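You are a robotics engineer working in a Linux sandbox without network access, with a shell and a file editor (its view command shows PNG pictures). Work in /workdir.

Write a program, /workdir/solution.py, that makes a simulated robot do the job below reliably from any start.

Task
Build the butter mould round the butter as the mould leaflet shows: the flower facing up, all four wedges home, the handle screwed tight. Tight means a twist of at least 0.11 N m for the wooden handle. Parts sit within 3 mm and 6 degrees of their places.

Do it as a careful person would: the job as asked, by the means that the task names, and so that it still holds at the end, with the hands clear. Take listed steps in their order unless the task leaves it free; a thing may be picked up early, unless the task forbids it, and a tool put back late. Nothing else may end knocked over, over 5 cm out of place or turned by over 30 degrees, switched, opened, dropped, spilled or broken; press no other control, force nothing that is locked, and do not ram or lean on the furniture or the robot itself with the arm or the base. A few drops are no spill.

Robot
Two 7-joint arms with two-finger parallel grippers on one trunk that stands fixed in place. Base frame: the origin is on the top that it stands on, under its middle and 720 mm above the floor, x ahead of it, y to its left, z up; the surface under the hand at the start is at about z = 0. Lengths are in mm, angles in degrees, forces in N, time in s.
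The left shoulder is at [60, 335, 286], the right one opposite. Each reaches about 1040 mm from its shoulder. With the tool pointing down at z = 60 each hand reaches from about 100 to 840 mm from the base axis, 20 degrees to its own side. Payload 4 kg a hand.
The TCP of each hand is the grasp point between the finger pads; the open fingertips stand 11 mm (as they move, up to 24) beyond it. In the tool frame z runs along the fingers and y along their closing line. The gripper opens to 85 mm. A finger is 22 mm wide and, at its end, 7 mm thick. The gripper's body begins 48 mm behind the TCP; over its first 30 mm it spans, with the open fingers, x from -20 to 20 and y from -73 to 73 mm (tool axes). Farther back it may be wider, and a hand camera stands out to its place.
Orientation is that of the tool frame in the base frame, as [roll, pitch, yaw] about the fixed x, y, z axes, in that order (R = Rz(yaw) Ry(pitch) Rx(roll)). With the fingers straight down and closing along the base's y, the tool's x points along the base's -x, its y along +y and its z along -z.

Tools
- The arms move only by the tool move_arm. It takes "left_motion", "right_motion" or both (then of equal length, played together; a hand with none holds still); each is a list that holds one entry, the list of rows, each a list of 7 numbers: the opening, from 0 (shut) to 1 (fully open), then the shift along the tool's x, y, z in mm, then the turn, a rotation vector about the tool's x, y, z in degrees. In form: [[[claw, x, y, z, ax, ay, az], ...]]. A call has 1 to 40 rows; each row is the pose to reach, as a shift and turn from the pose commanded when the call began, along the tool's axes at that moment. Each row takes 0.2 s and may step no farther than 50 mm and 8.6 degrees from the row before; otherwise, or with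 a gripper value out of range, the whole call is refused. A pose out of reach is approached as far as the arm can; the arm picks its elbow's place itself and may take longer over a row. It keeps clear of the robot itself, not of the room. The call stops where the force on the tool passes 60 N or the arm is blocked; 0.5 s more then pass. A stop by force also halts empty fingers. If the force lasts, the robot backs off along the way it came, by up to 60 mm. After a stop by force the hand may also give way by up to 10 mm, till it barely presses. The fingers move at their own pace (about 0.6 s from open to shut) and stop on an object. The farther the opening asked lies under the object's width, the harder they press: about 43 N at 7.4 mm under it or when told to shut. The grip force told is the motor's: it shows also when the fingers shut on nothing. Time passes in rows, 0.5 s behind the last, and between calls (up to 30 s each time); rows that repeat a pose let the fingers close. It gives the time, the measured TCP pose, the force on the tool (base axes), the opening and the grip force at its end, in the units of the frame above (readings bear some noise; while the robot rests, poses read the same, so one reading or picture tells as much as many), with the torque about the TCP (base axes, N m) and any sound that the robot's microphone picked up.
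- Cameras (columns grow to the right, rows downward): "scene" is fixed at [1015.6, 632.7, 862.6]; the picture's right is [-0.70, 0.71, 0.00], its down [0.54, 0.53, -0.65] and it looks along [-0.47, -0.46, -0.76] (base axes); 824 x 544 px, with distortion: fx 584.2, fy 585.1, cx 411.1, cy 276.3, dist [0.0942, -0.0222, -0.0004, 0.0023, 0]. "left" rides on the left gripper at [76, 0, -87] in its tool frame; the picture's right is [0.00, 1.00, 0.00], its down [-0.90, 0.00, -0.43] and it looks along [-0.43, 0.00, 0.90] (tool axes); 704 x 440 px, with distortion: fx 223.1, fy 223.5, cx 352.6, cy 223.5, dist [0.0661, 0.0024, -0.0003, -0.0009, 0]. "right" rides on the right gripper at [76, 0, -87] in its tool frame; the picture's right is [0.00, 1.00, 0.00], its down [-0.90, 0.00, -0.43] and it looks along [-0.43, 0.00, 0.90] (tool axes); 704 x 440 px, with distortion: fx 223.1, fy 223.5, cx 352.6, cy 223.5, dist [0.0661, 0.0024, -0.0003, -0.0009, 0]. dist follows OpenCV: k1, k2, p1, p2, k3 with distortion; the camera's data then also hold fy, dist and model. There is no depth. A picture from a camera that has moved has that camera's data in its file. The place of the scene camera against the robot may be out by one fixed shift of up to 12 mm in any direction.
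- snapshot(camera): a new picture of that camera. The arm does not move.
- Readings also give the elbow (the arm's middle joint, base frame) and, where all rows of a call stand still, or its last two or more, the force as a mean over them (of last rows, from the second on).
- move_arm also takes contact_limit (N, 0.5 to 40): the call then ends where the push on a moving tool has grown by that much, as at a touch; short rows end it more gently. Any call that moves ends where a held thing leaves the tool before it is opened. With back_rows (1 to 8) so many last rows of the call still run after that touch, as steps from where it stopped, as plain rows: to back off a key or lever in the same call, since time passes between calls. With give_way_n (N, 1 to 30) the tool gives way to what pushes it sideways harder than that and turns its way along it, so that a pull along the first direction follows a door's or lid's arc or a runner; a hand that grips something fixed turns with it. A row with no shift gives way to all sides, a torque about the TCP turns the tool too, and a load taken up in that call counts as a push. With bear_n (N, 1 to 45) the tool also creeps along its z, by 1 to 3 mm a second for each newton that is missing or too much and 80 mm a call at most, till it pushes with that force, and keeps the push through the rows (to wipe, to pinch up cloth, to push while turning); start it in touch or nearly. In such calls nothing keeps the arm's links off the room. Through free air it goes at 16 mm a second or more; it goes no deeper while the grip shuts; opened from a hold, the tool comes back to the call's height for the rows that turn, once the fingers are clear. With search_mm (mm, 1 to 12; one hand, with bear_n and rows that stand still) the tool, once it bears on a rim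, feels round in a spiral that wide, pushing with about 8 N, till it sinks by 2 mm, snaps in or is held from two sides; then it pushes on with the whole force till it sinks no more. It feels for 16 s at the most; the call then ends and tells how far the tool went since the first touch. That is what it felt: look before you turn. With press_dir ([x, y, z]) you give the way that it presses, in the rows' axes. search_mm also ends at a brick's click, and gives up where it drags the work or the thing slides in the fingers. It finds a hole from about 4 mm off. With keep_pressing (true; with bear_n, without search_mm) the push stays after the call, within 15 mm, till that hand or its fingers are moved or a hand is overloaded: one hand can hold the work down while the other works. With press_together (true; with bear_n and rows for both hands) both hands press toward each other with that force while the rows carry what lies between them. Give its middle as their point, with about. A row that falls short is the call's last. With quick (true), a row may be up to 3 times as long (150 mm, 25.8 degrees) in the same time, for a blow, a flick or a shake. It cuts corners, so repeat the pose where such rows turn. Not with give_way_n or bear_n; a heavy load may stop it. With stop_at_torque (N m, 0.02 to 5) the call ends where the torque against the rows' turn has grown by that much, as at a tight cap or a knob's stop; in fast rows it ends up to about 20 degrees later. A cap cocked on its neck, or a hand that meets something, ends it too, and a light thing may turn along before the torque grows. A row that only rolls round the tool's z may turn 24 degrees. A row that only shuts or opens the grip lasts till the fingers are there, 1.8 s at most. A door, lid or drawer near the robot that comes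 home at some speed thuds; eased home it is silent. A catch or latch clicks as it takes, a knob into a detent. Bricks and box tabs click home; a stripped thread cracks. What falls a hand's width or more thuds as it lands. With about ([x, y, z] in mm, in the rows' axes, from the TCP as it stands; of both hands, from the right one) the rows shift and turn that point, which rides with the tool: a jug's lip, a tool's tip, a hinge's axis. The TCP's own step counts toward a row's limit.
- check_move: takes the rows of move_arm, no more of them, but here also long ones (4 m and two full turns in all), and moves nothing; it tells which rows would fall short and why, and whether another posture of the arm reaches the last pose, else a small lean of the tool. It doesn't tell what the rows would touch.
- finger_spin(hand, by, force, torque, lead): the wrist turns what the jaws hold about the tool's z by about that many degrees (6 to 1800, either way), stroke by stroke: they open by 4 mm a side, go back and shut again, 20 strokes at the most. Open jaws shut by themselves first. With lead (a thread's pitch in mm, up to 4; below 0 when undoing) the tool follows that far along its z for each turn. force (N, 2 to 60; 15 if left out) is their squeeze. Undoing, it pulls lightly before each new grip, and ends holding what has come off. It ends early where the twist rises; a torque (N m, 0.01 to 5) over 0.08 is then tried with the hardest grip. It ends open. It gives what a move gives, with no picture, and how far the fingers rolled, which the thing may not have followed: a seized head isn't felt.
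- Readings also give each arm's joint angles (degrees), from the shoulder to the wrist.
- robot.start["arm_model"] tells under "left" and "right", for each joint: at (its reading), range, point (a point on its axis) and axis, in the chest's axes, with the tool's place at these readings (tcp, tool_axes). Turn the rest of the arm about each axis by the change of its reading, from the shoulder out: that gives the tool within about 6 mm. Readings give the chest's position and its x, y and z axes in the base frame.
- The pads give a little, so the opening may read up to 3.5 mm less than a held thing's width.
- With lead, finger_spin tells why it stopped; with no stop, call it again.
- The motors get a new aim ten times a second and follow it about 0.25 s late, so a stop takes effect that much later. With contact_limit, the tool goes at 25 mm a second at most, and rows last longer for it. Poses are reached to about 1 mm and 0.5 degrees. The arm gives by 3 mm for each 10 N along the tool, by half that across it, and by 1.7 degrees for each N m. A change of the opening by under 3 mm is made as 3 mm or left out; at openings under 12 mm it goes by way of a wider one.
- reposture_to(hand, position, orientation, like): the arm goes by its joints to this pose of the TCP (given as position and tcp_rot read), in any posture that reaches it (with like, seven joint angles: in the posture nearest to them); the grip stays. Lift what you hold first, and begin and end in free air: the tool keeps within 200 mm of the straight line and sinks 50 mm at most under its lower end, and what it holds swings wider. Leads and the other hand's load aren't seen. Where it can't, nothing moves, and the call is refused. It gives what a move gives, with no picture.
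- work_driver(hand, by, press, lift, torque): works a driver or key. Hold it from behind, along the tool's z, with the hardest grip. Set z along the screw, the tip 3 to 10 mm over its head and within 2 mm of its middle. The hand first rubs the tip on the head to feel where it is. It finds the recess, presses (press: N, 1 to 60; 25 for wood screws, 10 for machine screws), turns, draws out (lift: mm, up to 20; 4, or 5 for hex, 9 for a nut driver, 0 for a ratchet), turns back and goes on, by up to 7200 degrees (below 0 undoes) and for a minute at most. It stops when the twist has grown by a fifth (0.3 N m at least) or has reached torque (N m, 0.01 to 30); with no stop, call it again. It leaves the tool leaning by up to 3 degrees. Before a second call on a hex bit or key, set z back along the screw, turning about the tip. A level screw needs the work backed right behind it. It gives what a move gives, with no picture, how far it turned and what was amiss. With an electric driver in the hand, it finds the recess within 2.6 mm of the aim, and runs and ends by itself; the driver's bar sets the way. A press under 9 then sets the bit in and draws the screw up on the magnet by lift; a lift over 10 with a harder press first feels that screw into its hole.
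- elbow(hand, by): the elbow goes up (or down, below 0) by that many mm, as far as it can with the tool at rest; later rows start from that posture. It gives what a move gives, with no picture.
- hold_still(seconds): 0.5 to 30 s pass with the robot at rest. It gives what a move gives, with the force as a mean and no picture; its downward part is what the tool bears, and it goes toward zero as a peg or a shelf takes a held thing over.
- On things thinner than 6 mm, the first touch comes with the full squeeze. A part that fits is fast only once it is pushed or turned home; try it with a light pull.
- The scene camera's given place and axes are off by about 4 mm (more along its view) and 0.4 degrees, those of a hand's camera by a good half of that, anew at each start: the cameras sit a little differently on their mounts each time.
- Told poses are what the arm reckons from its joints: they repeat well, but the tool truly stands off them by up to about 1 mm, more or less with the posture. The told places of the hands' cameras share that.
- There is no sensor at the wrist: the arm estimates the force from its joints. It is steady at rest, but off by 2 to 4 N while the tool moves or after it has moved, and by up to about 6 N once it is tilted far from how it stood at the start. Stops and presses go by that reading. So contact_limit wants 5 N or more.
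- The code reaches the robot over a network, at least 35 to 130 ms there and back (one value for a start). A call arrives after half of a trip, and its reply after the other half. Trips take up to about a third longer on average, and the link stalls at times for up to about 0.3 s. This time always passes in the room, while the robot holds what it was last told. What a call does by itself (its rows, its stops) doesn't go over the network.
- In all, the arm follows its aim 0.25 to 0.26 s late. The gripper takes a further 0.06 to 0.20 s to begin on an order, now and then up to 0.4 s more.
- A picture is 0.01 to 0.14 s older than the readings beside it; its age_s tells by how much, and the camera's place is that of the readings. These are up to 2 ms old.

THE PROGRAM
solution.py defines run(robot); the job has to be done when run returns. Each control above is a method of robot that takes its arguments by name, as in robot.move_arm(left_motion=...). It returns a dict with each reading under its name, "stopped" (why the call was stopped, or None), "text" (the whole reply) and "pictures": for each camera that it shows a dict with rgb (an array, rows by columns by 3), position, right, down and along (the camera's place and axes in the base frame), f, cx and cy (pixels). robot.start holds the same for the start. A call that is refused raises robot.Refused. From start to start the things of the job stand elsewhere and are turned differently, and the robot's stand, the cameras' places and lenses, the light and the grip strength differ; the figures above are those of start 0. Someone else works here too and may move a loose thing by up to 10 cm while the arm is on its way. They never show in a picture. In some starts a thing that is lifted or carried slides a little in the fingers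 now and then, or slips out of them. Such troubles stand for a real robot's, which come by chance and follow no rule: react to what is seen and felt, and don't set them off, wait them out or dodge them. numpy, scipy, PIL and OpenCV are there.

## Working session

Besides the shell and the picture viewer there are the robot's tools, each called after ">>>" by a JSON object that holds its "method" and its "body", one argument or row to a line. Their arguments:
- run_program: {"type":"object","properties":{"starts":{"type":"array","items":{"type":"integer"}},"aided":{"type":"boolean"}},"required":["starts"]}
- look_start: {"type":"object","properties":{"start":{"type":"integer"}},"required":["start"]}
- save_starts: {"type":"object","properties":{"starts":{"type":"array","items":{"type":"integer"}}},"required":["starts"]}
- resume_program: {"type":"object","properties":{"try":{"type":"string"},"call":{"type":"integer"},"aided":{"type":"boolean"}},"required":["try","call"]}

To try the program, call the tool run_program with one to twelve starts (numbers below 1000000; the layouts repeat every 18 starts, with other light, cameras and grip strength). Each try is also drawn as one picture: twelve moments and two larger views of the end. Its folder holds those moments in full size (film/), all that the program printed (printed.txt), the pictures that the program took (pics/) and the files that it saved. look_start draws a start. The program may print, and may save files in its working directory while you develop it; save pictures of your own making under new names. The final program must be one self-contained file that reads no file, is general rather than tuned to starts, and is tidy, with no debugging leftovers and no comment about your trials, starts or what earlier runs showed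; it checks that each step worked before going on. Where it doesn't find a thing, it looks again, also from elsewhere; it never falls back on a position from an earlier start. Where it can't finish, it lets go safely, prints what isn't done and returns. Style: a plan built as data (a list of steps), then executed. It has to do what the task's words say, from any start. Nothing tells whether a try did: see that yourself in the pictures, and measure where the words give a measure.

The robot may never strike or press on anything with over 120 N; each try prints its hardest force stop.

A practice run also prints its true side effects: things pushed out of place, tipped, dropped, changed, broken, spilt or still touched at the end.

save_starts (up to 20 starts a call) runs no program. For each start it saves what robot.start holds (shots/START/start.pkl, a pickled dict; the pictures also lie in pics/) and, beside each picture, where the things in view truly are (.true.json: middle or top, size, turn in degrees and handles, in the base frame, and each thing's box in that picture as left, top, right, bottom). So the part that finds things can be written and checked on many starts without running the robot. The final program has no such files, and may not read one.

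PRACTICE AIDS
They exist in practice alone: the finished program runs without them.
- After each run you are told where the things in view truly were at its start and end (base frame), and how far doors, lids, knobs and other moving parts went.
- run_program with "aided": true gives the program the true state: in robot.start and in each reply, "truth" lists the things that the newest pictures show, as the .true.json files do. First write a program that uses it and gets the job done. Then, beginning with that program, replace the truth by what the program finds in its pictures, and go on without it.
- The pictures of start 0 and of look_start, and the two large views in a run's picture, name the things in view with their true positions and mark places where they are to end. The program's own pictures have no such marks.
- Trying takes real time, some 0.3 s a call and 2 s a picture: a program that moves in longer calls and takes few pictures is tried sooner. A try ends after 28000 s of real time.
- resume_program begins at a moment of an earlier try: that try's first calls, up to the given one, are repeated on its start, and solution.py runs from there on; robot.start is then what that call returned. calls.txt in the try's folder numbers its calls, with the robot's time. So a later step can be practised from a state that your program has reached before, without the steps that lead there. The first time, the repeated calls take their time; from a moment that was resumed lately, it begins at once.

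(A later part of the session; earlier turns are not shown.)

```bash
cd /workdir; cat parts/c_arm.py parts/d_bench.py
```

```text
# ---------------------------------------------------------------- the arm

SHOULDER = np.array([60.0, 335.0, 286.0])
FULL_OPENING = 85.0


class Setback(Exception):
    """Something did not go as planned; thing is the one whose place is now in doubt."""

    def __init__(self, message, thing=None):
        super().__init__(message)
        self.thing = thing


def downward(x, y, z, heading=0.0, lean=0.0):
    """The tool with its fingers down and its camera toward heading; lean tips the fingers that way."""
    return frame(x, y, z, roll=180, pitch=-lean, yaw=heading)


def wrist_angle(tool):
    """About where the last joint stands at this pose of the tool."""
    return wrapped(bearing(tool[:3, 3] - SHOULDER) - bearing(tool[:3, 1]) - 90)


def strain(tool):
    """How awkward a pose of the tool is for the arm; inf if the wrist or the camera would be in trouble."""
    lean, wrist = angle_between(tool[:3, 2], -UP), abs(wrist_angle(tool))
    outward = unit(tool[:2, 3] - SHOULDER[:2]) @ tool[:2, 2]
    if lean > 57 or tool[2, 0] < -0.66 or wrist > 155 or not -0.35 < outward < 0.62:
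        return np.inf
    return (lean / 30) ** 2 + wrist / 100


def between(start, end, stride):
    """Poses from start to end, eased at both ends; the wrist turns the way that stays within its range."""
    first, last = (bearing(pose[:3, 3] - SHOULDER) - wrist_angle(pose) for pose in (start, end))
    leaning = frame(yaw=-first) @ start
    turn = np.r_[0, 0, 0, change_between(leaning, frame(yaw=-last) @ end)[3:]]
    shift = end[:3, 3] - start[:3, 3]
    count = int(max(norm(shift) / stride, (abs(last - first) + norm(turn)) / 7.5)) + 1
    paces = np.r_[0.5, np.ones(count - 1), 0.5] if count > 1 else np.ones(1)
    poses = []
    for share in np.cumsum(paces) / paces.sum():
        poses.append(frame(yaw=first + share * (last - first)) @ leaning @ from_change(share * turn))
        poses[-1][:3, 3] = start[:3, 3] + share * shift
    return poses


class Hand:
    """The left arm with its gripper and camera."""

    def __init__(self, robot):
        self.robot, self.opening, self.camera_error = robot, FULL_OPENING, np.eye(4)
        self.note(robot.start)

    def note(self, reply):
        self.pose = self.aim = frame(*reply["left_position"], *reply["left_tcp_rot"])
        self.width, self.squeeze = reply["left_gripper_width"], reply["left_grasp_force"]
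        self.stopped = reply.get("stopped")
        return reply

    def send(self, changes, **options):
        """Sends rows, and keeps track of the commanded pose from which the next ones will count."""
        aim = self.aim @ from_change(changes[-1])
        self.note(self.robot.move_arm(left_motion=[[[self.opening / FULL_OPENING, *map(float, change)]
                                                    for change in changes]], **options))
        error = change_between(aim, self.pose)
        if not self.stopped and norm(error) < 4:
            self.aim = aim @ from_change(error * 0.3 * np.any(changes))

    def make_ready(self):
        """Parks the right hand beside the work and brings the left wrist toward the middle of its range."""
        start = self.robot.start
        right = frame(*start["right_position"], *start["right_tcp_rot"])
        parking = np.r_[carry(inv(right), np.array([450.0, -420.0, 300.0])), 0, 0, 0]
        unwinding = np.r_[0, 0, 0, 0, 0, -0.4 * start["left_joint angles"][6]]
        shares = np.linspace(0, 1, 14)[1:]
        self.send(np.outer(shares, unwinding), right_motion=[[[1.0, *map(float, s * parking)] for s in shares]])

    def move(self, *legs, **options):
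        """Follows legs of (pose, mm a row) and comes to rest; returns whether nothing stopped it."""
        poses = []
        for goal, stride in legs:
            poses += between(poses[-1] if poses else self.aim, goal, stride)
        while poses:
            changes = []
            while poses and len(changes) < 39 and (not changes or norm(changes[-1][3:]) < 160):
                changes.append(change_between(self.aim, poses.pop(0)))
            self.send(changes + changes[-1:], **options)
            if self.stopped:
                return False
        return True

    def set_opening(self, opening):
        self.opening = float(np.clip(opening, 0, FULL_OPENING))
        self.send(np.zeros((1, 6)))

    def holds_something(self):
        return self.width > 3 and self.squeeze > 0.7

    def look(self):
        picture = self.robot.snapshot(camera="left")["pictures"]["left"]
        return View(picture, self.pose, told_camera(picture) @ self.camera_error, gripper_shape(self.width))


# ---------------------------------------------------------------- what stands where

WORK_AREA = ((200, 760), (-260, 760))

# How far a thing may be off a pose found for it, along and about upright axes.
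FLAT = (4, 4, 0.001, 0.001, 0.001, 4)
STANDING = (4, 4, 0.5, 0.1, 0.1, 4)
LEANING = (4, 4, 3, 6, 6, 6)

# Postures as roll, pitch and yaw; the yaw lays the axis of the next quarter turn toward upright along x.
UPRIGHT, ON_END, ON_FACE, ON_EDGE = (0, 0, 0), (0, -90, 90), (90, 0, 0), (90, 0, 90)
LYING = (0, 86, 90)
TILTS = [tilt for tilt in itertools.product((-26, -13, 0, 13, 26), repeat=2) if any(tilt)]


@dataclass
class Habit:
    """What is known of a kind of thing before looking."""
    number: int = 1
    levels: tuple = (0,)                        # heights at which it is laid out
    fallen: dict = field(default_factory=dict)  # other postures, with their quarter turns from upright
    posture: tuple = UPRIGHT                    # as it is laid out
    sure: float = 0.48                          # the share of its edges that must be met
    spread: tuple = STANDING
    scan: tuple = (6, 6, 0, 0, 0, 8)
    turns: tuple = (0,)
    yaws: float = 90

    @property
    def postures(self):
        return {UPRIGHT: 0, **self.fallen}


HABITS = {
    "base": Habit(spread=FLAT),
    "end": Habit(2, (10,), {ON_FACE: 1, (180, 0, 0): 2}),
    "side": Habit(2, (10,), {ON_END: 1, ON_EDGE: 2}),
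    "butter": Habit(1, (10,), {ON_END: 1, ON_EDGE: 2}),
    "plate": Habit(1, (0, 10), {ON_END: 1, ON_EDGE: 2, (180, 0, 90): 2}, spread=LEANING),
    "lid": Habit(1, (10,), {ON_END: 1, ON_FACE: 1, (130, 0, 0): 2, (180, 31, 90): 2}),
    "wedge": Habit(4, (12,), {ON_END: 1, ON_FACE: 1}, sure=0.3, scan=(5, 5, 0, 0, 0, 30)),
    "handle": Habit(1, (0, 10), {LYING: 1}, LYING, sure=0.45, spread=LEANING, turns=(0, 180)),
    "board": Habit(sure=0.35, spread=FLAT),
    "rack": Habit(sure=0.35, spread=FLAT, turns=(0, 180)),
    "leaflet": Habit(sure=0.3, spread=FLAT, scan=(3, 40, 0, 0, 0, 1), yaws=30),
}
LOADS = {"board": ("end", "side"), "rack": ("butter",)}
NESTING = [{"wedge", "rack"}, {"wedge", "end"}, {"end", "base"}, {"side", "end"}, {"handle", "lid"}]
LOCKED_BY = {"end": "side", "plate": "butter", "butter": "side", "side": "wedge", "lid": "handle"}


@dataclass(eq=False)
class Thing:
    kind: str
    pose: np.ndarray
    seated: object = None       # the step that has fitted it

    @property
    def shape(self):
        return SHAPES[self.kind]

    @property
    def habit(self):
        return HABITS[self.kind]

    @property
    def middle(self):
        return carry(self.pose, self.shape.middle)

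    @property
    def posture(self):
        def folded(up):
            return np.r_[abs(up[:2]), up[2]]
        return min(self.habit.postures, key=lambda turn: norm(folded(frame(0, 0, 0, *turn)[2, :3]) - folded(self.pose[2, :3])))

    def move_to(self, pose):
        """Takes this pose; that of the round handle is rolled about its axis so that its y lies level."""
        if self.kind == "handle":
            axis = pose[:3, 2]
            level = unit(np.cross(UP, axis) if abs(axis[2]) < 0.9 else np.cross(axis, [1, 0, 0]))
            pose = pose.copy()
            pose[:3, :2] = np.c_[np.cross(level, axis), level]
        self.pose = pose


def around(point, reach):
    return [(c - reach, c + reach) for c in point[:2]]


def nearest_views(views, point):
    return sorted(views, key=lambda view: norm(view.camera[:3, 3] - point))[:4]


def gap(shape, pose, other, place):
    """About how far two shapes are apart; below 0 they overlap."""
    there = inv(place) @ pose
    rough = other.distance(carry(there, shape.middle[None]))[0] - shape.radius
    if rough > 40:
        return rough
    return min(other.distance(carry(there, shape.points)).min(),
               shape.distance(carry(inv(there), other.points)).min())


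def levelled(shape, pose):
    """The tilt of a pose, and the pose turned about the shape's middle until one of its axes stands upright."""
    axis = pose[:3, abs(pose[2, :3]).argmax()]
    axis = axis * np.sign(axis[2])
    tilt, middle = angle_between(axis, UP), carry(pose, shape.middle)
    return tilt, from_change(np.r_[middle, tilt * unit(np.cross(axis, UP))]) @ frame(*-middle) @ pose


class Bench:
    """The things on the table, as far as they have been seen."""

    def __init__(self):
        self.things, self.table_colour = [], None
        self.lost = [Thing(kind, frame()) for kind, habit in HABITS.items() for _ in range(habit.number)]

    def of_kind(self, *kinds):
        return [thing for thing in self.things if thing.kind in kinds]

    def solids(self, *left_out):
        return [(thing.shape, thing.pose) for thing in self.things if thing not in left_out]

    def clearance(self, shape, pose, *left_out):
        return min([gap(shape, pose, *solid) for solid in self.solids(*left_out)], default=np.inf)

    def ground(self, places, *left_out):
        """The height of the highest surface at each of these places."""
        starts, heights = np.c_[places[:, :2], np.full(len(places), 300.0)], np.zeros(len(places))
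        for shape, pose in self.solids(*left_out):
            share = shape.entry(carry(inv(pose), starts), np.tile(-300 * pose[2, :3], (len(starts), 1)))
            heights = np.maximum(heights, 300 * (1 - share))
        return heights

    def place(self, thing, pose):
        """Notes where a thing is; the fitted parts go with the base."""
        if thing.kind == "base":
            for part in self.things:
                if part.seated:
                    part.pose = pose @ inv(thing.pose) @ part.pose
        thing.move_to(pose)
        if thing in self.lost:
            self.lost.remove(thing)
            self.things.append(thing)

    def lose(self, thing):
        if thing in self.things:
            self.things.remove(thing)
            self.lost.append(thing)
            thing.seated = None

    def is_locked(self, thing):
        """Whether a fitted part is hidden or held in its place by a later one."""
        return thing.seated and any(other.seated for other in self.of_kind(LOCKED_BY.get(thing.kind)))

    def refit(self, thing, views, scan=None):
        """The best fit of a thing to these views, from where it is thought to be; a wrong colour lowers its quality."""
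        shape, others, spread = thing.shape, self.solids(thing), thing.habit.spread
        if levelled(shape, thing.pose)[0] < 0.5 and spread != LEANING or spread == FLAT:
            found = fit(shape, thing.pose, spread, views, others, scan=scan)
        else:
            found = fit(shape, thing.pose, LEANING, views, others, scan=scan)
            tilt, level = levelled(shape, found.pose)
            if tilt < 3.5 and thing.posture != LYING:
                flat = fit(shape, level, STANDING, views, others)
                found = flat if flat.quality > found.quality - 0.04 else found
        found.quality *= min(1, 0.5 + 2 * colour_match(shape, found.pose, views, self.table_colour))
        return found

    def guesses(self, chart, kind, rests, hints=(), scans=()):
        """The likeliest fits of a thing that rests in one of these ways, or lies near one of the hints."""
        shape, habit = SHAPES[kind], HABITS[kind]
        yaws = np.arange(-habit.yaws, habit.yaws, min(12, np.degrees(2 * chart.cell / shape.radius)))
        peaks = [peak for rest in rests for peak in chart.candidates(rest, yaws, max(5, 60 // len(rests)))]
        screened = []
        for pose in [*hints, *(pose for _, pose in sorted(peaks, key=lambda peak: -peak[0])[:200])]:
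            views = nearest_views(chart.views, carry(pose, shape.middle))
            for limits in (habit.scan, *scans):
                pivot = upright_pivot(shape, pose)
                merit, moved = sweep(shape, pose, pivot, limits, views, ())
                pose = moved @ inv(pivot) @ pose
            screened.append((merit, Thing(kind, pose), views))
        best = sorted(screened[len(hints):], key=lambda entry: -entry[0])[:10 + 3 * habit.number + len(rests) // 8]
        return [(kind, self.refit(thing, views)) for _, thing, views in screened[:len(hints)] + best]

    def has_room_for(self, thing):
        for other in self.things:
            if {thing.kind, other.kind} not in NESTING and (
                    gap(thing.shape, thing.pose, other.shape, other.pose) < -3
                    or other.kind == thing.kind and norm(other.middle - thing.middle) < 9):
                return False
        return carry(thing.pose, thing.shape.corners)[:, 2].min() > -4

    def admit(self, guesses, bar=0.0):
        """Takes good guesses for lost things, those that explain the most edges first."""
        for kind, found in sorted(guesses, key=lambda guess: -guess[1].count * (guess[1].quality - HABITS[guess[0]].sure)):
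            thing = next((thing for thing in self.lost if thing.kind == kind), None)
            if thing and found.quality > thing.habit.sure + bar and self.has_room_for(Thing(kind, found.pose)):
                self.place(thing, found.pose)
                trace("found", thing, found)

    def lost_kinds(self):
        return list(dict.fromkeys(thing.kind for thing in self.lost))

    def take_stock(self, views):
        """Searches for all that is missing as it is laid out; the boards are sought under what stands on them."""
        def search(kind, area):
            shape, habit = SHAPES[kind], HABITS[kind]
            rests = [frame(z=level, yaw=turn) @ resting(shape, *habit.posture) for level in habit.levels for turn in habit.turns]
            return self.guesses(Map(shape, views, area, self.table_colour), kind, rests)

        self.admit([guess for kind in self.lost_kinds() if kind not in LOADS for guess in search(kind, WORK_AREA)])
        for kind in self.lost_kinds():
            if load := self.of_kind(*LOADS.get(kind, ())):
                self.admit(search(kind, around(np.mean([thing.middle for thing in load], 0), 45)))

    def hunt(self, views, area, hints, tilts=TILTS):
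        """Searches an area for the lost things in every posture: lying level at first, and then leaning on something."""
        grid = np.array(list(itertools.product(*(np.arange(low, high, 5.0) for low, high in area))))
        heights, cells = np.unique((self.ground(grid, *self.of_kind("leaflet")) / 5).round() * 5, return_counts=True)
        levels, guesses = {0, 10, *heights[cells > 25]}, []
        charts = {kind: Map(SHAPES[kind], views, area, self.table_colour) for kind in self.lost_kinds()}
        for leans, bar in (([(0, 0)], 0.17), (tilts, 0.0)):
            for kind in self.lost_kinds():
                shape, habit = SHAPES[kind], HABITS[kind]
                if habit.fallen and leans:
                    rests = [frame(z=level, yaw=turn) @ resting(shape, *posture, frame(0, 0, 0, *lean))
                             for posture in habit.postures for turn in ((0, 180) if posture[1] or posture[0] % 180 else (0,))
                             for level in levels for lean in leans]
                    guesses += self.guesses(charts[kind], kind, rests, hints.get(kind, ()), ((0, 0, 7, 7, 7, 0), (3, 3, 0, 0, 0, 3)))
                elif bar:
                    guesses += self.guesses(charts[kind], kind, [frame(yaw=turn) @ resting(shape) for turn in habit.turns])
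            self.admit(guesses, bar)

    def review(self, views, area):
        """Checks the things in an area against new views; returns whether any of them has gone."""
        gone = False
        for thing in list(self.things):
            if all(low < c < high for c, (low, high) in zip(thing.middle, area)) and not self.is_locked(thing):
                found = self.refit(thing, nearest_views(views, thing.middle), (4, 4, 0, 0, 0, 4))
                trace("review", thing, found)
                if found.quality > thing.habit.sure:
                    if norm(carry(found.pose, thing.shape.middle) - thing.middle) > 2.5:
                        thing.seated = None
                    self.place(thing, found.pose)
                elif found.quality < 0.7 * thing.habit.sure and found.count > 25:
                    self.lose(thing)
                    gone = True
        return gone

    def free_places(self, thing, rest):
        """Poses in which a thing could rest this way on a level surface with room round it, the handiest first."""
        places = itertools.product(range(380, 661, 35), range(-100, 701, 35))
        for place in sorted(places, key=lambda place: norm(place - thing.middle[:2]) + 0.7 * norm(np.subtract(place, 480))):
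            pose = frame(*place, yaw=bearing(place - SHOULDER[:2])) @ rest
            footing = np.vstack([carry(pose, thing.shape.corners), pose[:3, 3]])
            under = self.ground(footing + 6 * unit(footing - footing.mean(0)), thing)
            if under.max() < min(13, under.min() + 2) and self.clearance(thing.shape, raised(pose, under[0] + 35), thing) > 33:
                yield raised(pose, under[0])
```

```bash
cd /workdir; cat parts/e_grips.py parts/g_plan.py
```

```text
# ---------------------------------------------------------------- choosing a grip

@dataclass
class Grip:
    """The fingertips' pose on a part, the part's width there, and how much wider the fingers come."""
    tips: np.ndarray
    width: float
    room: float = 14

    @property
    def tool(self):
        return self.tips @ frame(z=-fingertip(self.width))

    @property
    def opening(self):
        return min(self.width + self.room, FULL_OPENING)


# The grips by which upright parts are fitted, and how far they may be shifted along the part.
USUAL_GRIPS = {
    "end": (Grip(downward(0, 0, 39), 16, 26), ()),
    "side": (Grip(downward(0, 0, 35), 16, 26), (20, -20)),
    "plate": (Grip(downward(0, 0, 3), 54, 22), (12, -12, 22, -22)),
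    "butter": (Grip(downward(0, 0, 8), 52, 22), ()),
    "wedge": (Grip(downward(0, 0, 52), 16, 16), ()),
    "lid": (Grip(downward(0, 0, 16), 26, 24), ()),
    "handle": (Grip(downward(0, 0, 22), 35.5, 24), ()),
}
SIDE_TOP_GRIP = Grip(downward(0, 0, 56.5), 16)


def across(axes, z, half_x, half_y, half_z):
    """Pairs of a block's faces, each as a pose with its y through them, and the block's half sizes in that pose."""
    pairs = {"x": (frame(z=z, yaw=90), (half_y, half_x, half_z)), "y": (frame(z=z), (half_x, half_y, half_z)),
             "z": (frame(z=z, roll=90), (half_x, half_z, half_y))}
    return [pairs[axis] for axis in axes]


# The faces by which a part can be held when it lies otherwise.
FACES = {
    "end": across("xyz", 35.5, 28, 8, 35.5),
    "side": across("yz", 32.5, 88, 8, 32.5),
    "plate": across("yz", 8, 50.8, 26.8, 8),
    "butter": across("yz", 19, 49.7, 26, 19),
    "wedge": across("xy", 50, 4.7, 7.7, 19.7) + across("z", 35, 4.7, 7.7, 35),
    "lid": across("yz", 7.3, 50.8, 26.9, 7.3) + [(frame(z=21.5, yaw=yaw), (3, 13, 6)) for yaw in (0, 90)],
    "handle": [(frame(z=34, yaw=yaw), (3, 17.75, 4.5)) for yaw in (0, 12, -12, 24, -24)],
}
PAD = box(np.arange(-9.75, 10, 1.5), (0,), np.arange(-1, -29, -1.5))     # points of a pad, 2.25 square mm each


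def usual_grips(thing):
    """The usual grip and variants of it for tight places, each with its cost."""
    grip, shifts = USUAL_GRIPS[thing.kind]
    for room, back, shift, flip in itertools.product((grip.room, 9), (0, 3, 6), (0, *shifts), (0, 180)):
        yield back + abs(shift) / 8 + 2 * (room < grip.room), Grip(grip.tips @ frame(x=shift, z=-back, yaw=flip), grip.width, room)


def other_grips(thing, rest):
    """Grips, each with its cost, that keep the gripper off the ground as the thing lies now and as it is to rest."""
    shape, ups = thing.shape, (thing.pose[2, :3], rest[2, :3])
    for (faces, half), angle, flip in itertools.product(FACES[thing.kind], range(0, 360, 4), (0, 180)):
        width, axes = 2 * half[1], (faces @ frame(pitch=angle) @ frame(yaw=flip))[:3, :3]
        if any(axes[:, 2] @ up > -0.54 or axes[:, 0] @ up < -0.66 for up in ups):
            continue
        tips = carry(faces, box(*(np.linspace(-h - 10, h + 10, 9) if k != 1 else (0,) for k, h in enumerate(half))))
        gripper = (gripper_shape(round(width)).corners - UP * fingertip(width)) @ axes.T
        for up in ups:
            lack = (shape.corners @ up).min() + 1.5 - (gripper @ up).min() - tips @ up
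            tips = tips + np.outer(lack.clip(0) / (axes[:, 2] @ up), axes[:, 2])
        for tip in tips[np.unique((tips / 3).round(), axis=0, return_index=True)[1]]:
            touching = (abs(carry(inv(faces), tip + PAD @ axes.T)[:, ::2]) < half[::2]).all(1)
            if touching.sum() >= 19:
                centre, pose = PAD[touching].mean(0), frame(*tip)
                pose[:3, :3] = axes
                lever = norm(carry(inv(pose), shape.middle)[::2] - centre[::2])
                cost = (lever + 25) / np.sqrt(touching.sum()) + norm(centre + UP * 10) / 10
                yield cost, Grip(pose, width, 20)
                yield cost + 1, Grip(pose, width, 8)


class GripPlanner:
    """Finds how a thing can be picked up without touching others, and where it has to be put down first."""

    def __init__(self, bench, thing, seat):
        self.bench, self.thing, self.seats = bench, thing, (seat, seat @ HALF_TURN)

    def is_clear(self, grip, pose, margin, along=(0, 15, 40)):
        """Whether the gripper can come to the thing at this pose, and shut."""
        thing = self.thing
        for back, opening in ((0, grip.width), *((back, grip.opening) for back in along)):
            gripper, tool = gripper_shape(round(opening)), pose @ grip.tool @ frame(z=-back)
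            _, ys, zs = carry(tool, gripper.corners).T
            if (zs.min() < min(margin, 0.5) or ys.min() < -300 or ys.max() > 820
                    or opening > grip.width and gap(gripper, tool, thing.shape, pose) < 1
                    or self.bench.clearance(gripper, tool, thing) < margin):
                return False
        return True

    def ranked(self, options):
        costs = [(cost + strain(self.thing.pose @ grip.tool), grip) for cost, grip in options]
        return [grip for cost, grip in sorted(costs, key=lambda entry: entry[0]) if cost < np.inf]

    def usual(self, margin):
        if self.thing.pose[2, 2] > 0.9:
            for grip in self.ranked(usual_grips(self.thing)):
                if self.is_clear(grip, self.thing.pose, margin):
                    return grip, min(self.seats, key=lambda seat: strain(seat @ grip.tool)), True

    def into(self, posture, yaws, margin):
        """A grip and a place to bring the thing into a posture; a wedge cannot stand and goes straight to its seat."""
        thing = self.thing
        direct = thing.kind == "wedge" and posture == UPRIGHT
        for half_turn in (np.eye(4), HALF_TURN)[:1 if posture == UPRIGHT else 2]:
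            rest, places = resting(thing.shape, *posture) @ half_turn, None
            for grip in self.ranked((cost + (angle_between(-grip.tips[:3, 2], rest[2, :3]) / 30) ** 2, grip)
                                    for cost, grip in other_grips(thing, rest))[:2500]:
                if self.is_clear(grip, thing.pose, margin):
                    if places is None:
                        rows = zip(*(self.bench.free_places(thing, frame(yaw=yaw) @ rest) for yaw in yaws))
                        places = [self.seats] if direct else list(itertools.islice(rows, 25))
                    for place in (place for row in places for place in sorted(row, key=lambda place: strain(place @ grip.tool))):
                        if strain(place @ grip.tool) < np.inf and self.is_clear(grip, place, 1.2, (0, 30)):
                            return grip, place, direct

    def plan(self):
        """The grip, the pose that the thing is to get, and whether that is its seat."""
        turns, now = self.thing.habit.postures, self.thing.posture
        for margin in (2.0, 0.3, -1.5):
            found = self.usual(margin)
            for posture in turns:
                if not found and turns[posture] < turns[now]:
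                    found = self.into(posture, (0, 90, 180, 270), margin)
            if found := found or self.into(now, (0, 180), margin):
                trace("grip", self.thing, margin, self.thing.pose @ found[0].tool, found[0].opening, found[1], found[1] @ found[0].tool)
                return found
        raise Setback(f"the {self.thing.kind} cannot be gripped where it lies", self.thing)


# ---------------------------------------------------------------- the plan

@dataclass(eq=False)
class Step:
    name: str
    kind: str
    seat: np.ndarray                    # in the frame of the base
    entry: float = 0                    # how far above its seat the part first meets others
    begin: object = Worker.sink
    finish: object = Worker.release
    play: tuple = (3, 3, 3)             # how far from its seat the part is once begun
    host: str = "end"                   # the kind of part whose play the seat shares


PLAN = [
    Step("left end", "end", frame(0, 60, 24), 6, host=None),
    Step("right end", "end", frame(0, -60, 24), 6, host=None),
    Step("flower plate", "plate", frame(0, 0, 30, yaw=-90), 65),
    Step("butter", "butter", frame(0, 0, 46, yaw=-90), 49),
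    Step("far side", "side", frame(36, 0, 30, yaw=-90), 0, Worker.hang_on_tenons, Worker.push_home, (3, 38, 3)),
    Step("near side", "side", frame(-36, 0, 30, yaw=-90), 0, Worker.hang_on_tenons, Worker.push_home, (3, 38, 3)),
    Step("far left wedge", "wedge", frame(50, 60, 44.5), 30),
    Step("far right wedge", "wedge", frame(50, -60, 44.5), 30),
    Step("near left wedge", "wedge", frame(-50, 60, 44.5), 30),
    Step("near right wedge", "wedge", frame(-50, -60, 44.5), 30),
    Step("lid", "lid", frame(0, 0, 84, yaw=-90), 11),
    Step("handle", "handle", frame(0, 0, 112), 15, finish=Worker.screw_tight, play=(3, 3, 12), host="lid"),
]
```

```bash
cd /workdir; cat parts/f_work.py
```

```text
# ---------------------------------------------------------------- handling the parts

FAST, STEADY, SLOW, CREEP = 38.0, 22.0, 5.0, 1.5       # mm a row

# Places of the hand to look from: x, y, z and heading over the table, or round a spot.
SURVEY = [(480, 580, 230, 90), (500, 380, 230, 90), (510, 170, 230, 90), (510, -30, 220, 90),
          (510, -60, 200, 0), (560, 200, 220, 0), (580, 480, 220, 0), (400, 560, 230, 0)]
ROUND_THE_BASE = [(0, 0, 200, 0), (0, 0, 135, 90), (0, 0, 135, 0), (0, 0, 135, -90)]
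ROUND_A_SPOT = [(20, 60, 170, 90), (-30, 60, 170, 0), (30, -40, 170, 0), (-30, -50, 170, -90)]
SHIFTS = [(0, 0), (45, 50), (-40, -45), (-35, 50), (45, -45)]
NUDGES = [(0, 0), (0.5, 0.4), (-0.5, -0.4)]
SOFT_SQUEEZE = 2.3          # how far under the butter's width the fingers are asked to shut
TWIST = 0.15                # N m


class Worker:
    def __init__(self, robot, plan):
        self.hand, self.bench, self.plan = Hand(robot), Bench(), plan
        self.base = next(thing for thing in self.bench.lost if thing.kind == "base")
        self.held = self.grip = self.taken_from = None      # grip is the held thing's pose in the tool's frame
        self.surveys = self.setbacks = 0

    # ---- getting about

    def clearance(self, tool, opening, floor=0.0):
        solids = [(gripper_shape(round(opening)), tool)] + ([(self.held.shape, tool @ self.grip)] if self.held else [])
        return min(min(self.bench.clearance(shape, pose, self.held), carry(pose, shape.corners)[:, 2].min() - floor)
                   for shape, pose in solids)

    def go(self, *legs, touch=None):
        """Moves the hand and what it holds; with touch it ends at a push of so many N. Returns whether it got there."""
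        hand, thing, width = self.hand, self.held, self.hand.width
        arrived = hand.move(*legs, **({"contact_limit": touch} if touch else {}))
        if thing:
            thing.pose = hand.pose @ self.grip
            if hand.width < width - 3 or not hand.holds_something():
                raise Setback(f"the {thing.kind} has slipped", thing)
        if not (arrived or touch or "left the tool" in hand.stopped):
            raise Setback(f"the arm was {hand.stopped}", thing)
        return arrived

    def bring(self, *legs, touch=None):
        """Like go, with poses of the held thing."""
        return self.go(*((pose @ inv(self.grip), stride) for pose, stride in legs), touch=touch)

    def travel(self, goal):
        """Goes up, across and down to the goal, by the lowest way that is clear."""
        hand = self.hand
        for _ in range(3):
            start, opening = hand.aim, max(hand.width, hand.opening)
            for height in np.arange(min(start[2, 3], goal[2, 3]), 420, 8):
                first, last = (raised(pose, max(0, height - pose[2, 3])) for pose in (start, goal))
                floor = 30 * (norm(start[:2, 3] - goal[:2, 3]) > 90)
                if all(self.clearance(pose, opening, floor) > 14 for pose in [first, *between(first, last, 25)][::-1]):
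                    break
            stops = [pose for pose, before in ((first, start), (last, first), (goal, last)) if not np.allclose(pose, before)]
            if self.go(*((pose, STEADY if self.held else FAST) for pose in stops)):
                return

    def look_from(self, pose):
        while self.clearance(pose, self.hand.opening) < 15:
            pose = raised(pose, 8)
        self.travel(pose)
        return self.hand.look()

    def look_round(self, places, x=0.0, y=0.0):
        return [self.look_from(frame(x, y) @ downward(*place)) for place in places]

    # ---- finding things

    def survey(self):
        """Looks over the whole table for what is missing, each time from other places and more thoroughly."""
        hand, bench = self.hand, self.bench
        hand.opening = FULL_OPENING
        views = self.look_round(SURVEY, *SHIFTS[self.surveys % len(SHIFTS)])
        self.surveys += 1
        if bench.table_colour is None:
            views += self.calibrate(views)
        bench.take_stock(views)
        if self.surveys > 1:
            bench.hunt(views, WORK_AREA, self.hints(), TILTS if self.surveys > 3 else ())

    def calibrate(self, views):
        """Finds the base, and from close views of it how the camera sits on the hand; returns one of those views."""
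        hand, shape = self.hand, self.base.shape
        colour = np.median(np.vstack([hues(view.image[::8, ::8])[view.free[::8, ::8] > 0.9] for view in views]), 0)
        for _, pose in Map(shape, views, WORK_AREA, colour).candidates(resting(shape), np.arange(-90, 90, 2), 3):
            close = self.look_round(ROUND_THE_BASE, *pose[:2, 3])
            found, error = calibrate(pose, close)
            trace("calibrated", found, change_between(np.eye(4), error))
            if found.quality > 0.6:
                hand.camera_error, self.bench.table_colour = error, colour
                self.bench.place(self.base, found.pose)
                for view in views:
                    view.camera = told_camera(view.picture) @ error
                return close[-1:]
        raise Setback("the base has not been found")

    def hints(self):
        """Where the lost things were last, and the seats that they may have got into."""
        return {kind: [thing.pose for thing in self.bench.lost if thing.kind == kind]
                + [self.seat_of(step) for step in self.open_steps() if step.kind == kind] for kind in self.bench.lost_kinds()}

    def look_again(self, spot, doubtful=None):
        """Looks round a spot, checks what stands there and searches it for what has gone."""
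        bench, area = self.bench, around(spot, 140)
        self.hand.opening = FULL_OPENING
        views = self.look_round(ROUND_A_SPOT, *(spot[:2] + 0.4 * np.array(SHIFTS[self.setbacks % len(SHIFTS)])))
        if doubtful:
            bench.lose(doubtful)
            bench.hunt(views, area, self.hints())
        if bench.review(views, area):
            bench.hunt(views, area, self.hints())

    # ---- picking up and putting down

    def fetch(self, thing, step):
        """Picks a part up to fit it; one that lies fallen or hemmed in is first set upright in the open."""
        for _ in range(6):
            grip, place, is_seat = self.approach(thing, step)
            self.taken_from = thing.pose
            self.grasp(thing, grip)
            self.lift()
            if is_seat:
                self.grip = self.grip @ inv(place) @ self.seat_of(step)
                return
            self.set_down(place)
        raise Setback(f"the {thing.kind} could not be set upright", thing)

    def approach(self, thing, step):
        """Plans a grip and brings the fingers before the thing, looking at it from two places."""
        for _ in range(3):
            grip, *rest = GripPlanner(self.bench, thing, self.seat_of(step)).plan()
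            tool, self.hand.opening = thing.pose @ grip.tool, grip.opening
            back = frame(z=carry(inv(grip.tool), thing.shape.corners)[:, 2].min() - fingertip(grip.width) - 20)
            beside = downward(*thing.middle[:2], (tool @ back)[2, 3] + 25, bearing(tool[:3, 1]) + 90) @ frame(-55, 35)
            views = [self.look_from(beside), self.look_from(tool @ back)]
            found = self.bench.refit(thing, views, thing.habit.scan)
            trace("inspect", thing, found, views)
            if min(found.quality, found.latest + 0.1) < thing.habit.sure:
                raise Setback(f"the {thing.kind} is not where it was", thing)
            self.bench.place(thing, found.pose)
            if norm(change_between(tool, thing.pose @ grip.tool) / [4, 4, 4, 8, 8, 8]) < 1:
                break
        self.go((thing.pose @ grip.tool @ back, STEADY))
        return grip, *rest

    def grasp(self, thing, grip):
        """Goes in along the fingers and shuts them."""
        hand, tool = self.hand, thing.pose @ grip.tool
        self.go((tool, SLOW), touch=8)
        if norm(change_between(tool, hand.pose)) > 4.5:
            raise Setback(f"the fingers did not get to the {thing.kind}", thing)
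        if thing.kind == "butter":
            self.shut_softly(grip.width)
        else:
            hand.set_opening(0)
        if not -4 < hand.width - grip.width < 2:
            raise Setback(f"the fingers missed the {thing.kind}", thing)
        self.held = thing
        self.grip = inv(tool @ from_change(change_between(tool, hand.pose) * [1, 0, 1, 0, 1, 0])) @ thing.pose

    def shut_softly(self, width):
        """Shuts the fingers anew, a little farther each time, till they hold with a few N."""
        hand, opening = self.hand, width - SOFT_SQUEEZE
        for _ in range(6):
            hand.set_opening(opening)
            hand.send(np.zeros((2, 6)))
            if hand.squeeze > 2.0:
                return
            opening -= 0.1 if hand.squeeze > 1.0 else 0.5
            hand.set_opening(width + 6)

    def lift(self):
        """Raises the held thing; one that lies under something is first drawn out sideways."""
        start, opening = self.hand.aim, self.hand.width
        least = min(self.clearance(start, opening), 0) - 2
        for shift in [np.zeros(3), *ring(15, 2, 8), *ring(30, 2, 8), *ring(50, 2, 8)]:
            free = frame(*shift) @ start
            if all(self.clearance(pose, opening) > least for pose in between(start, free, 6) + between(free, raised(free, 48), 8)):
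                self.go((free, SLOW), (raised(free, 14), 8)) if shift.any() else self.go((raised(start, 14), 8))
                return

    def set_down(self, pose):
        thing = self.held
        self.travel(raised(pose, 22) @ inv(self.grip))
        self.see_held(self.hand.look())
        self.bring((raised(pose, 4), SLOW), (raised(pose, -4), CREEP), touch=6)
        self.let_go()
        thing.move_to(pose)

    def let_go(self, room=14, back=40):
        hand, self.held = self.hand, None
        hand.set_opening(hand.width + room)
        self.go((hand.aim @ frame(z=-back), 15))

    def free_the_hand(self):
        """Puts down what is held, in the open or where it came from, and draws the fingers back."""
        hand, thing = self.hand, self.held
        hand.send(np.zeros((2, 6)))
        if thing and hand.holds_something():
            rest = min((resting(thing.shape, *thing.posture) @ turn for turn in (np.eye(4), HALF_TURN)),
                       key=lambda rest: norm(rest[2, :3] - thing.pose[2, :3]))
            places = itertools.chain(*(itertools.islice(self.bench.free_places(thing, frame(yaw=yaw) @ rest), 1) for yaw in (0, 180)))
            place = min(places, key=lambda place: strain(place @ inv(self.grip)), default=self.taken_from)
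            if self.bench.clearance(thing.shape, thing.pose, thing) > 1.5:
                return self.set_down(self.taken_from if thing.kind == "wedge" and self.taken_from[2, 2] > 0.9 else place)
        self.let_go(8 * (hand.squeeze > 0.7))

    # ---- looking at the work

    def see_held(self, view):
        """Updates how the held thing sits in the fingers, as it may have slid; returns whether it was made out."""
        thing, pose = self.held, view.tool @ self.grip
        pivot, others = view.tool @ frame(z=fingertip(self.hand.width) - 10), self.bench.solids(thing)
        found = fit(thing.shape, pose, (0.5, 0.3, 0.6, 0.2, 0.3, 0.4), [view], others, pivot)
        slid = fit(thing.shape, pose, (3, 0.5, 3, 0.5, 3, 2), [view], others, pivot, (8, 0, 13, 0, 12, 0))
        trace("held", thing, found, [view], slid.quality, change_between(pivot, slid.pose @ inv(pose) @ pivot))
        if slid.quality > found.quality + 0.06:
            found = slid
        if found.quality > 0.4:
            self.grip, thing.pose = inv(view.tool) @ found.pose, found.pose
        return found.quality > 0.4

    def see_mould(self, view, kind):
        """Updates the places of the base and of the fitted parts of one kind."""
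        bench, base = self.bench, self.base
        found = fit(base.shape, base.pose, (2, 2, 0.2, 0.03, 0.03, 1), [view], bench.solids(base))
        trace("base", base, found, [view])
        if found.quality < 0.45:
            raise Setback("the base is not where it was", base)
        bench.place(base, found.pose)
        for thing in bench.of_kind(kind):
            if thing.seated:
                found = fit(thing.shape, thing.pose, (0.3, 0.3, 0.1, 0.1, 0.1, 0.3), [view], bench.solids(thing))
                trace("base:host", thing, found, [view], change_between(thing.pose, found.pose))
                if found.quality > 0.55:
                    thing.pose = found.pose

    def seat_of(self, step):
        """Where a part belongs; it shares the play of the ends in their slots, or that of the lid."""
        seat = self.base.pose @ step.seat
        hosts = [thing for thing in self.bench.of_kind(step.host) if thing.seated]
        weights = np.array([1 / norm(host.middle[:2] - seat[:2, 3]).clip(1) ** 4 for host in hosts])
        for host, weight in zip(hosts, weights / weights.sum()):
            seat[:2, 3] += weight * (host.pose - self.base.pose @ host.seated.seat)[:2, 3]
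        return seat

    def is_near_seat(self, thing, step, limits=(3, 3, 3)):
        """Whether a part is within limits of its seat, along the seat's axes, and turned by under 6 degrees."""
        there = inv(self.seat_of(step)) @ thing.pose
        square = thing.kind == "handle" or abs(there[0, 1]) < 0.1
        return (abs(there[:3, 3]) < limits).all() and there[2, 2] > 0.995 and square

    def line_up(self, step, far, near):
        """Brings the held part before its seat, looking from the far place and then from the near one."""
        self.travel(self.seat_of(step) @ far @ inv(self.grip))
        for _ in range(4):
            view = self.hand.look()
            if not self.see_held(view):
                raise Setback(f"the {step.name} does not sit in the fingers as it should", self.held)
            self.see_mould(view, step.host)
            goal = self.seat_of(step) @ near
            if norm(change_between(goal, self.held.pose)) < 2:
                break
            self.bring((goal, 8))
        return self.seat_of(step)

    def confirm(self, thing, step):
        """Looks whether a part sits in its seat, from a second and a third place if one does not tell."""
        seat, views = self.seat_of(step), []
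        heading = np.clip(bearing(self.hand.aim[:3, 1]) + 90, -100, 100)
        for shift in ((-45, 35), (-30, -45), (10, 10)):
            height = carry(seat, thing.shape.corners)[:, 2].max() + 40
            views.append(self.look_from(downward(*seat[:2, 3], height, heading) @ frame(*shift)))
            found = fit(thing.shape, seat, (2, 2, 1.5, 1, 1, 2), views, self.bench.solids(thing))
            trace("confirm", thing, found, views, change_between(seat, found.pose))
            if found.quality > max(thing.habit.sure, 0.55 - 0.05 * len(views)) and self.is_near_seat(Thing(thing.kind, found.pose), step):
                thing.pose, thing.seated = found.pose, step
                return
        raise Setback(f"the {step.name} does not sit in its place", thing)

    # ---- the ways in which parts are fitted

    def sink(self, step):
        """Lowers the held part into its seat, feeling for anything in its way."""
        for nudge in NUDGES:
            seat = self.line_up(step, frame(z=step.entry + 16), frame(z=step.entry + 4)) @ frame(*nudge)
            self.bring((raised(seat, step.entry + 2), 2), (raised(seat, step.entry - 4), CREEP),
                       (raised(seat, min(step.entry - 4, 3)), SLOW), (raised(seat, -1), CREEP), touch=6)
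            trace("down", change_between(seat, self.held.pose))
            if self.held.pose[2, 3] - seat[2, 3] < step.play[2] - 1:
                return
            self.bring((raised(seat, step.entry + 8), SLOW))
        raise Setback(f"the {step.name} does not go into its place")

    def release(self, thing, step):
        if self.held:
            self.let_go()

    def hang_on_tenons(self, step):
        """Stands the held side on the base and slides it onto the tenons, as far as the fingers leave room."""
        out = np.sign(step.seat[0, 3])
        for along, up in NUDGES:
            seat = self.line_up(step, frame(y=out * 52, z=18), frame(y=out * 44, z=4))
            self.bring((seat @ frame(y=out * 44, z=-4), CREEP), touch=5)
            trace("touched", change_between(seat, self.held.pose))
            self.grip = inv(self.hand.pose) @ raised(self.held.pose, seat[2, 3] - self.held.pose[2, 3])
            self.bring(*((seat @ frame(along, out * distance, 0.7 + up), stride)
                         for distance, stride in ((41, CREEP), (33, CREEP), (20, 3))), touch=9)
            trace("slid", change_between(seat, self.held.pose))
            if abs(change_between(seat, self.held.pose)[1]) < 29:
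                return self.let_go(7, 32)
            self.bring((seat @ frame(y=out * 46, z=0.7), SLOW))
        raise Setback(f"the {step.name} does not go onto the tenons")

    def push_home(self, side, step):
        """Takes a side by its top edge and pushes it against the ends."""
        out, seat = np.sign(step.seat[0, 3]), self.seat_of(step)
        side.pose = seat @ frame(y=(inv(seat) @ side.pose)[1, 3])
        self.hand.opening = SIDE_TOP_GRIP.opening
        self.travel(raised(side.pose @ SIDE_TOP_GRIP.tool, 24))
        self.grasp(side, SIDE_TOP_GRIP)
        for push in (6, 9, 12):
            self.bring((seat @ frame(y=-out * 0.7, z=0.4), 2.5), touch=push)
            trace("home", change_between(seat, side.pose))
            if out * change_between(seat, side.pose)[1] < 1:
                break
        self.let_go(7, 30)

    def screw_tight(self, handle, step):
        hand = self.hand
        if not self.held:
            grip, upright = USUAL_GRIPS["handle"][0], frame(*handle.pose[:3, 3])
            hand.opening = grip.opening
            self.travel(raised(upright @ grip.tool, 48))
            self.go((upright @ grip.tool, SLOW), touch=8)
        self.held = None
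        for _ in range(4):
            reply = hand.note(hand.robot.finger_spin(hand="left", by=1080, lead=2, torque=TWIST))
            hand.opening = hand.width
            trace("spun", reply["text"][-300:], list(reply).__str__())
            if "twist" in reply["text"]:
                return self.let_go(6, 45)
        raise Setback("the handle does not get tight", handle)

    # ---- working through the plan

    def open_steps(self):
        return [step for step in self.plan if not any(thing.seated is step for thing in self.bench.things)]

    def perform(self, step):
        loose = [thing for thing in self.bench.of_kind(step.kind) if not thing.seated]
        if not loose or self.base in self.bench.lost:
            self.survey()
            return
        thing = min(loose, key=lambda thing: norm(thing.middle - self.base.middle))
        if not self.is_near_seat(thing, step, step.play):
            self.fetch(thing, step)
            step.begin(self, step)
        step.finish(self, thing, step)
        self.confirm(thing, step)

    def recover(self, setback):
        held = self.held
        self.free_the_hand()
        for thing in dict.fromkeys([setback.thing or held, held]):
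            self.look_again((thing.middle if thing else self.hand.pose[:3, 3]), thing)
        if setback.thing is None:
            self.look_again(self.base.middle)
```

```bash
cd /workdir; cat build.sh dev_tail.py; echo ------; cat vis.py vistools.py; echo -----; cat lg.py sf.py; ls; ls runs/013_start1 | head -20
```

```text
#!/bin/bash
# usage: build.sh '{"until":3}'
cd /workdir; echo "${1:-{\}}" > dev.json
cat parts/[a-z]_*.py dev_tail.py > solution.py; python3 -m py_compile solution.py && echo built


# ================================================================ development harness
exec(open('/workdir/vistools.py').read())
import os, traceback, json
DEV = json.load(open('/workdir/dev.json'))
LOG = open('log.txt', 'w', buffering=1)
RES = open('residuals.txt', 'w', buffering=1)
STATE = dict(n=0, truth=[], k=0, t=0, worker=None)

def fmt(a):
    if isinstance(a, np.ndarray): return str(desc(a) if a.shape == (4, 4) else a)
    if isinstance(a, Thing): return f"{a.kind}{desc(a.pose)}" + (f" terr={terr(a.kind, a.pose, STATE['truth']):.1f}" if STATE['truth'] else '')
    if isinstance(a, Fit): return f"q={a.quality:.2f} l={100*a.latest:.0f} n={a.count} {desc(a.pose)}"
    if isinstance(a, float): return f"{a:.2f}"
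    return str(a)

def trace(tag, *args):
    views = next((a for a in args if isinstance(a, list)), None)
    extra = ''
    if views:
        thing = next(a for a in args if isinstance(a, Thing)); found = next(a for a in args if isinstance(a, Fit))
        STATE['k'] += 1; os.makedirs('fits', exist_ok=True)
        w = STATE['worker']
        pickle.dump(dict(tag=tag, kind=thing.kind, prior=thing.pose, pose=found.pose, views=[v.tag for v in views],
                         cameras=[v.camera for v in views], others=[(t.kind, t.pose) for t in w.bench.things if t is not thing]),
                    open(f"fits/{STATE['k']:03d}.pkl", 'wb'))
        extra = f" fit#{STATE['k']}"
    print(f"  {tag}:", *(fmt(a) for a in args if not isinstance(a, list)), extra, file=LOG)

class Recorder:
    def __init__(s, robot): s.r = robot; s.start = robot.start; s.Refused = robot.Refused; STATE['truth'] = robot.start.get('truth') or []
    def __getattr__(s, name):
        def call(**k):
            STATE['n'] += 1
            r = getattr(s.r, name)(**k)
            if r.get('truth'):
                STATE['truth'] = r['truth']
            opts = {a: b for a, b in k.items() if not a.endswith('motion')}
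            if 'left_position' in r:
                rows = k.get('left_motion', [[]])[0]
                now = frame(*r['left_position'], *r['left_tcp_rot'])
                if rows and 'pose' in STATE: print(STATE['n'], int(bool(r['stopped'])), norm(rows[-1][1:4]), *(now - STATE['pose'] @ from_change(rows[-1][1:]))[:3, 3].round(2), file=RES)
                STATE['pose'] = now
                print(f"#{STATE['n']} t={r['t']} {name[:4]} {len(rows)} {opts or ''} p={r['left_position']} r={r['left_tcp_rot']} F={r['left_ft_force']} w={r['left_gripper_width']} g={r['left_grasp_force']} j7={r['left_joint angles'][6]}",
                      r['stopped'] or '', *(l for l in r['text'].split('\n') if not l.startswith(('left_', 'right_', 'chest', 't:', 'left joints', 'right joints', 'truth')) and l.strip() and l.strip() != r['stopped']), file=LOG)
            return r
        return call

_look = Hand.look
def look(self):
    v = _look(self); v.tag = STATE['n']; os.makedirs('views', exist_ok=True)
    pic = dict(v.picture); pic['rgb'] = cv2.imencode('.png', pic['rgb'][..., ::-1], [cv2.IMWRITE_PNG_COMPRESSION, 1])[1]
    pickle.dump(dict(pic=pic, tool=v.tool, camera=v.camera, width=self.width, truth=STATE['truth']), open(f"views/{v.tag:03d}.pkl", 'wb'))
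    print(f"#{v.tag} look", file=LOG)
    return v
Hand.look = look

def dump_state(w, index):
    things = w.bench.things
    pickle.dump(dict(index=index, things=[dict(t.__dict__, seated=next((i for i, st in enumerate(PLAN) if st is t.seated), None)) for t in things], colour=w.bench.table_colour, err=w.hand.camera_error,
                     opening=w.hand.opening, n=STATE['n']), open(f'state{index}.pkl', 'wb'))

def run(robot):
    robot = Recorder(robot); t0 = time.process_time()
    try:
        w = STATE['worker'] = Worker(robot); first = 0
        if DEV.get('resume'):
            d = pickle.load(open(DEV['resume'], 'rb')); first = d['index']; STATE['n'] = d['n']
            w.bench.things = [Thing(**dict(t, seated=None if t['seated'] is None else PLAN[t['seated']])) for t in d['things']]; w.bench.table_colour = d['colour']
            w.hand.camera_error, w.hand.opening = d['err'], d['opening']; w.base, = w.bench.of_kind('base')
        elif not DEV.get('bare'):
            w.survey()
        for index, step in list(enumerate(PLAN))[first:DEV.get('until', 99)]:
            w.hand.note(robot.hold_still(seconds=0.5)); dump_state(w, index)
            print(f"=== step {index} {step.name} (resume at call {STATE['n']})", file=LOG)
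            do_step(w, step)
        if not DEV.get('bare'): w.hand.note(robot.hold_still(seconds=0.5)); dump_state(w, min(len(PLAN), DEV.get('until', 99)))
        print(f"=== end (resume at call {STATE['n']})", file=LOG)
        if DEV.get('extra'): exec(open(DEV['extra']).read(), dict(globals(), w=w, robot=robot))
    except Setback as e:
        print('SETBACK', e, file=LOG); print('SETBACK', e)
        w.hand.look(); w.held = None; w.hand.set_opening(85); w.hand.move((raised(w.hand.pose, 100), 20))
        p = w.hand.pose[:2, 3].copy()
        for a in (0, -90): w.look_from(downward(*p, 200, a))
    except Exception:
        traceback.print_exc(file=LOG); print(traceback.format_exc()[-300:])
    print('cpu', round(time.process_time() - t0), 'calls', STATE['n'])
------
import pickle,time,sys,os
exec(''.join(open(f'/workdir/parts/{n}').read() for n in sorted(os.listdir('/workdir/parts')) if n.endswith('.py')))
exec(open('/workdir/vistools.py').read())
def trace(*a): pass
import pickle,time,sys
np.set_printoptions(precision=2,suppress=True,linewidth=200)
NAME={'end':'mould end','side':'mould side','wedge':'locking wedge','plate':'flower plate','butter':'cold butter block','lid':'mould lid','handle':'wooden handle','rack':'butter board','board':'mould wall board','base':'mould base','leaflet':'mould leaflet'}
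def loadview(f,err=np.eye(4),h='left'):
    d=pickle.load(open(f,'rb')); r=d['read']
    return View(d['pic'],frame(*r[h+'_position'],*r[h+'_tcp_rot']),told_camera(d['pic'])@err,gripper_shape(r[h+'_gripper_width']))
def desc(T): return np.r_[T[:3,3],Rotation.from_matrix(T[:3,:3]).as_euler('xyz',degrees=True)]
def terr(kind,pose,truth):
    c=carry(pose,SHAPES[kind].middle)
    return min([norm(c-np.array(t['centre'])) for t in truth if t['name']==NAME[kind]]+[999])
def overlay(view,items,others=(),size=(460,330),full=False):
    L=[]
    for shape,pose in items:
        pts,n,off,st=view.match(shape,pose,[o for o in others if o[1] is not pose],2)
        L+=list(zip(view.pixels(carry(pose,pts)),n,off,st))
    u=np.array([l[0] for l in L]) if L and not full else np.array([[0,0],[703,439]])
    lo=np.maximum(u.min(0)-20,0).astype(int); hi=(u.max(0)+20).astype(int)
    c=view.picture['rgb'][lo[1]:hi[1],lo[0]:hi[0],::-1]; sc=min(size[0]/c.shape[1],size[1]/c.shape[0],5)
    c=cv2.resize(c,None,fx=sc,fy=sc,interpolation=cv2.INTER_CUBIC)
    for a,n,off,st in L:
        A=(a-lo+.5)*sc-.5; t=np.array([n[1],-n[0]])*2
        cv2.line(c,tuple(((A-t)*16).astype(int)),tuple(((A+t)*16).astype(int)),(255,128,0) if st<.3 else (0,255,0) if abs(off)<.7 else (255,0,255),1,cv2.LINE_AA,4)
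    return cv2.copyMakeBorder(c,0,max(0,size[1]+2-c.shape[0]),0,max(0,size[0]+2-c.shape[1]),0)[:size[1]+2,:size[0]+2]
def sheet(ims,out,cols=3):
    ims=list(ims)
    while len(ims)%cols: ims.append(ims[0]*0)
    cv2.imwrite(out,np.vstack([np.hstack(ims[j:j+cols]) for j in range(0,len(ims),cols)]))
def getview(d,tag,camera=None):
    v=pickle.load(open(f'/workdir/runs/{d}/views/{tag:03d}.pkl','rb'))
    v['pic']['rgb']=cv2.imdecode(v['pic']['rgb'],1)[...,::-1].copy()
    V=View(v['pic'],v['tool'],v['camera'] if camera is None else camera,gripper_shape(v['width'])); V.truth=v['truth']; V.width=v['width']; V.tag=tag
    return V
def getfit(d,k):
    f=pickle.load(open(f'/workdir/runs/{d}/fits/{k:03d}.pkl','rb'))
    f['V']=[getview(d,t,c) for t,c in zip(f['views'],f['cameras'])]
    f['solids']=[(SHAPES[k],p) for k,p in f['others']]; f['shape']=SHAPES[f['kind']]
    return f
-----
import sys,re
# compact view of a log: lg.py dir from_step to_step [-q]
d=sys.argv[1]; a=int(sys.argv[2]) if len(sys.argv)>2 else -1; b=int(sys.argv[3]) if len(sys.argv)>3 and sys.argv[3][0]!='-' else a
quiet='-q' in sys.argv
cur=-1
for l in open(f'/workdir/runs/{d}/log.txt'):
    l=l.rstrip()
    m=re.match(r'=== step (\d+)',l)
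    if m: cur=int(m.group(1))
    if not a<=cur<=b or l.endswith(' look') or ' hold 0' in l: continue
    l=re.sub(r'stopped in row (\d+) \(left hand\): the force on the tool changed by as much as was asked.*',r'TOUCH@\1',l)
    l=l.replace("'contact_limit'",'cl').replace(', ',' ')
    l=re.sub(r' j7=\S+','',l); l=re.sub(r' t=\S+','',l); l=re.sub(r'\s+',' ',l).replace('[ ','[').replace(' ]',']')
    if l.startswith('#'):
        plain=re.search(r'g=\S+ ?$',l)
        if quiet and plain and ('{' not in l or 'cl: 8' in l): continue
        l=re.sub(r' r=\[.*?\]','',l)
    else:
        l=re.sub(r'(\w+)\[[^\]]*\]( terr=\S+)? q=',r'\1\2 q=',l)
        l=re.sub(r'(\.\d)\d',r'\1',l) if 'q=' not in l else re.sub(r'(?<!q=0)(\.\d)\d',r'\1',l)
    print(l[:330])
# sf.py dir [-c3] [-f] [-sWxH] items: N = fit overlay, vN = plain view
from vis import *
d=sys.argv[1]; cols=3; full=False; size=(460,300); ims=[]
for a in sys.argv[2:]:
    if a.startswith('-c'): cols=int(a[2:])
    elif a=='-f': full=True
    elif a.startswith('-s'): size=tuple(map(int,a[2:].split('x')))
    elif '_start' in a: d=a
    elif a[0]=='v': ims.append(overlay(getview(d,int(a[1:])),[],size=size,full=True))
    else:
        f=getfit(d,int(a)); ims+=[overlay(v,[(f['shape'],f['pose'])],f['solids'],size,full) for v in f['V']]
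sheet(ims,'v/h.png',cols)
__pycache__
build.sh
col.py
crop.py
dev.json
dev_tail.py
devlib.py
he.pkl
lg.py
m1.py
m2.py
m3.py
m4.py
m5.py
m6.py
m7.py
meas.py
mont.py
parts
parts_v2
pics
runs
sf.py
shots
sim_offline.py
solution.py
start0
t1.py
t10.py
t2.py
t3.py
t4.py
t5.py
t6.py
t7.py
t8.py
t9.py
v
vis.py
vistools.py
x1.py
x2.py
x3.py
calls.txt
film
film.png
fits
log.txt
pics
printed.txt
residuals.txt
solution.py
state0.pkl
state1.pkl
state2.pkl
views
```

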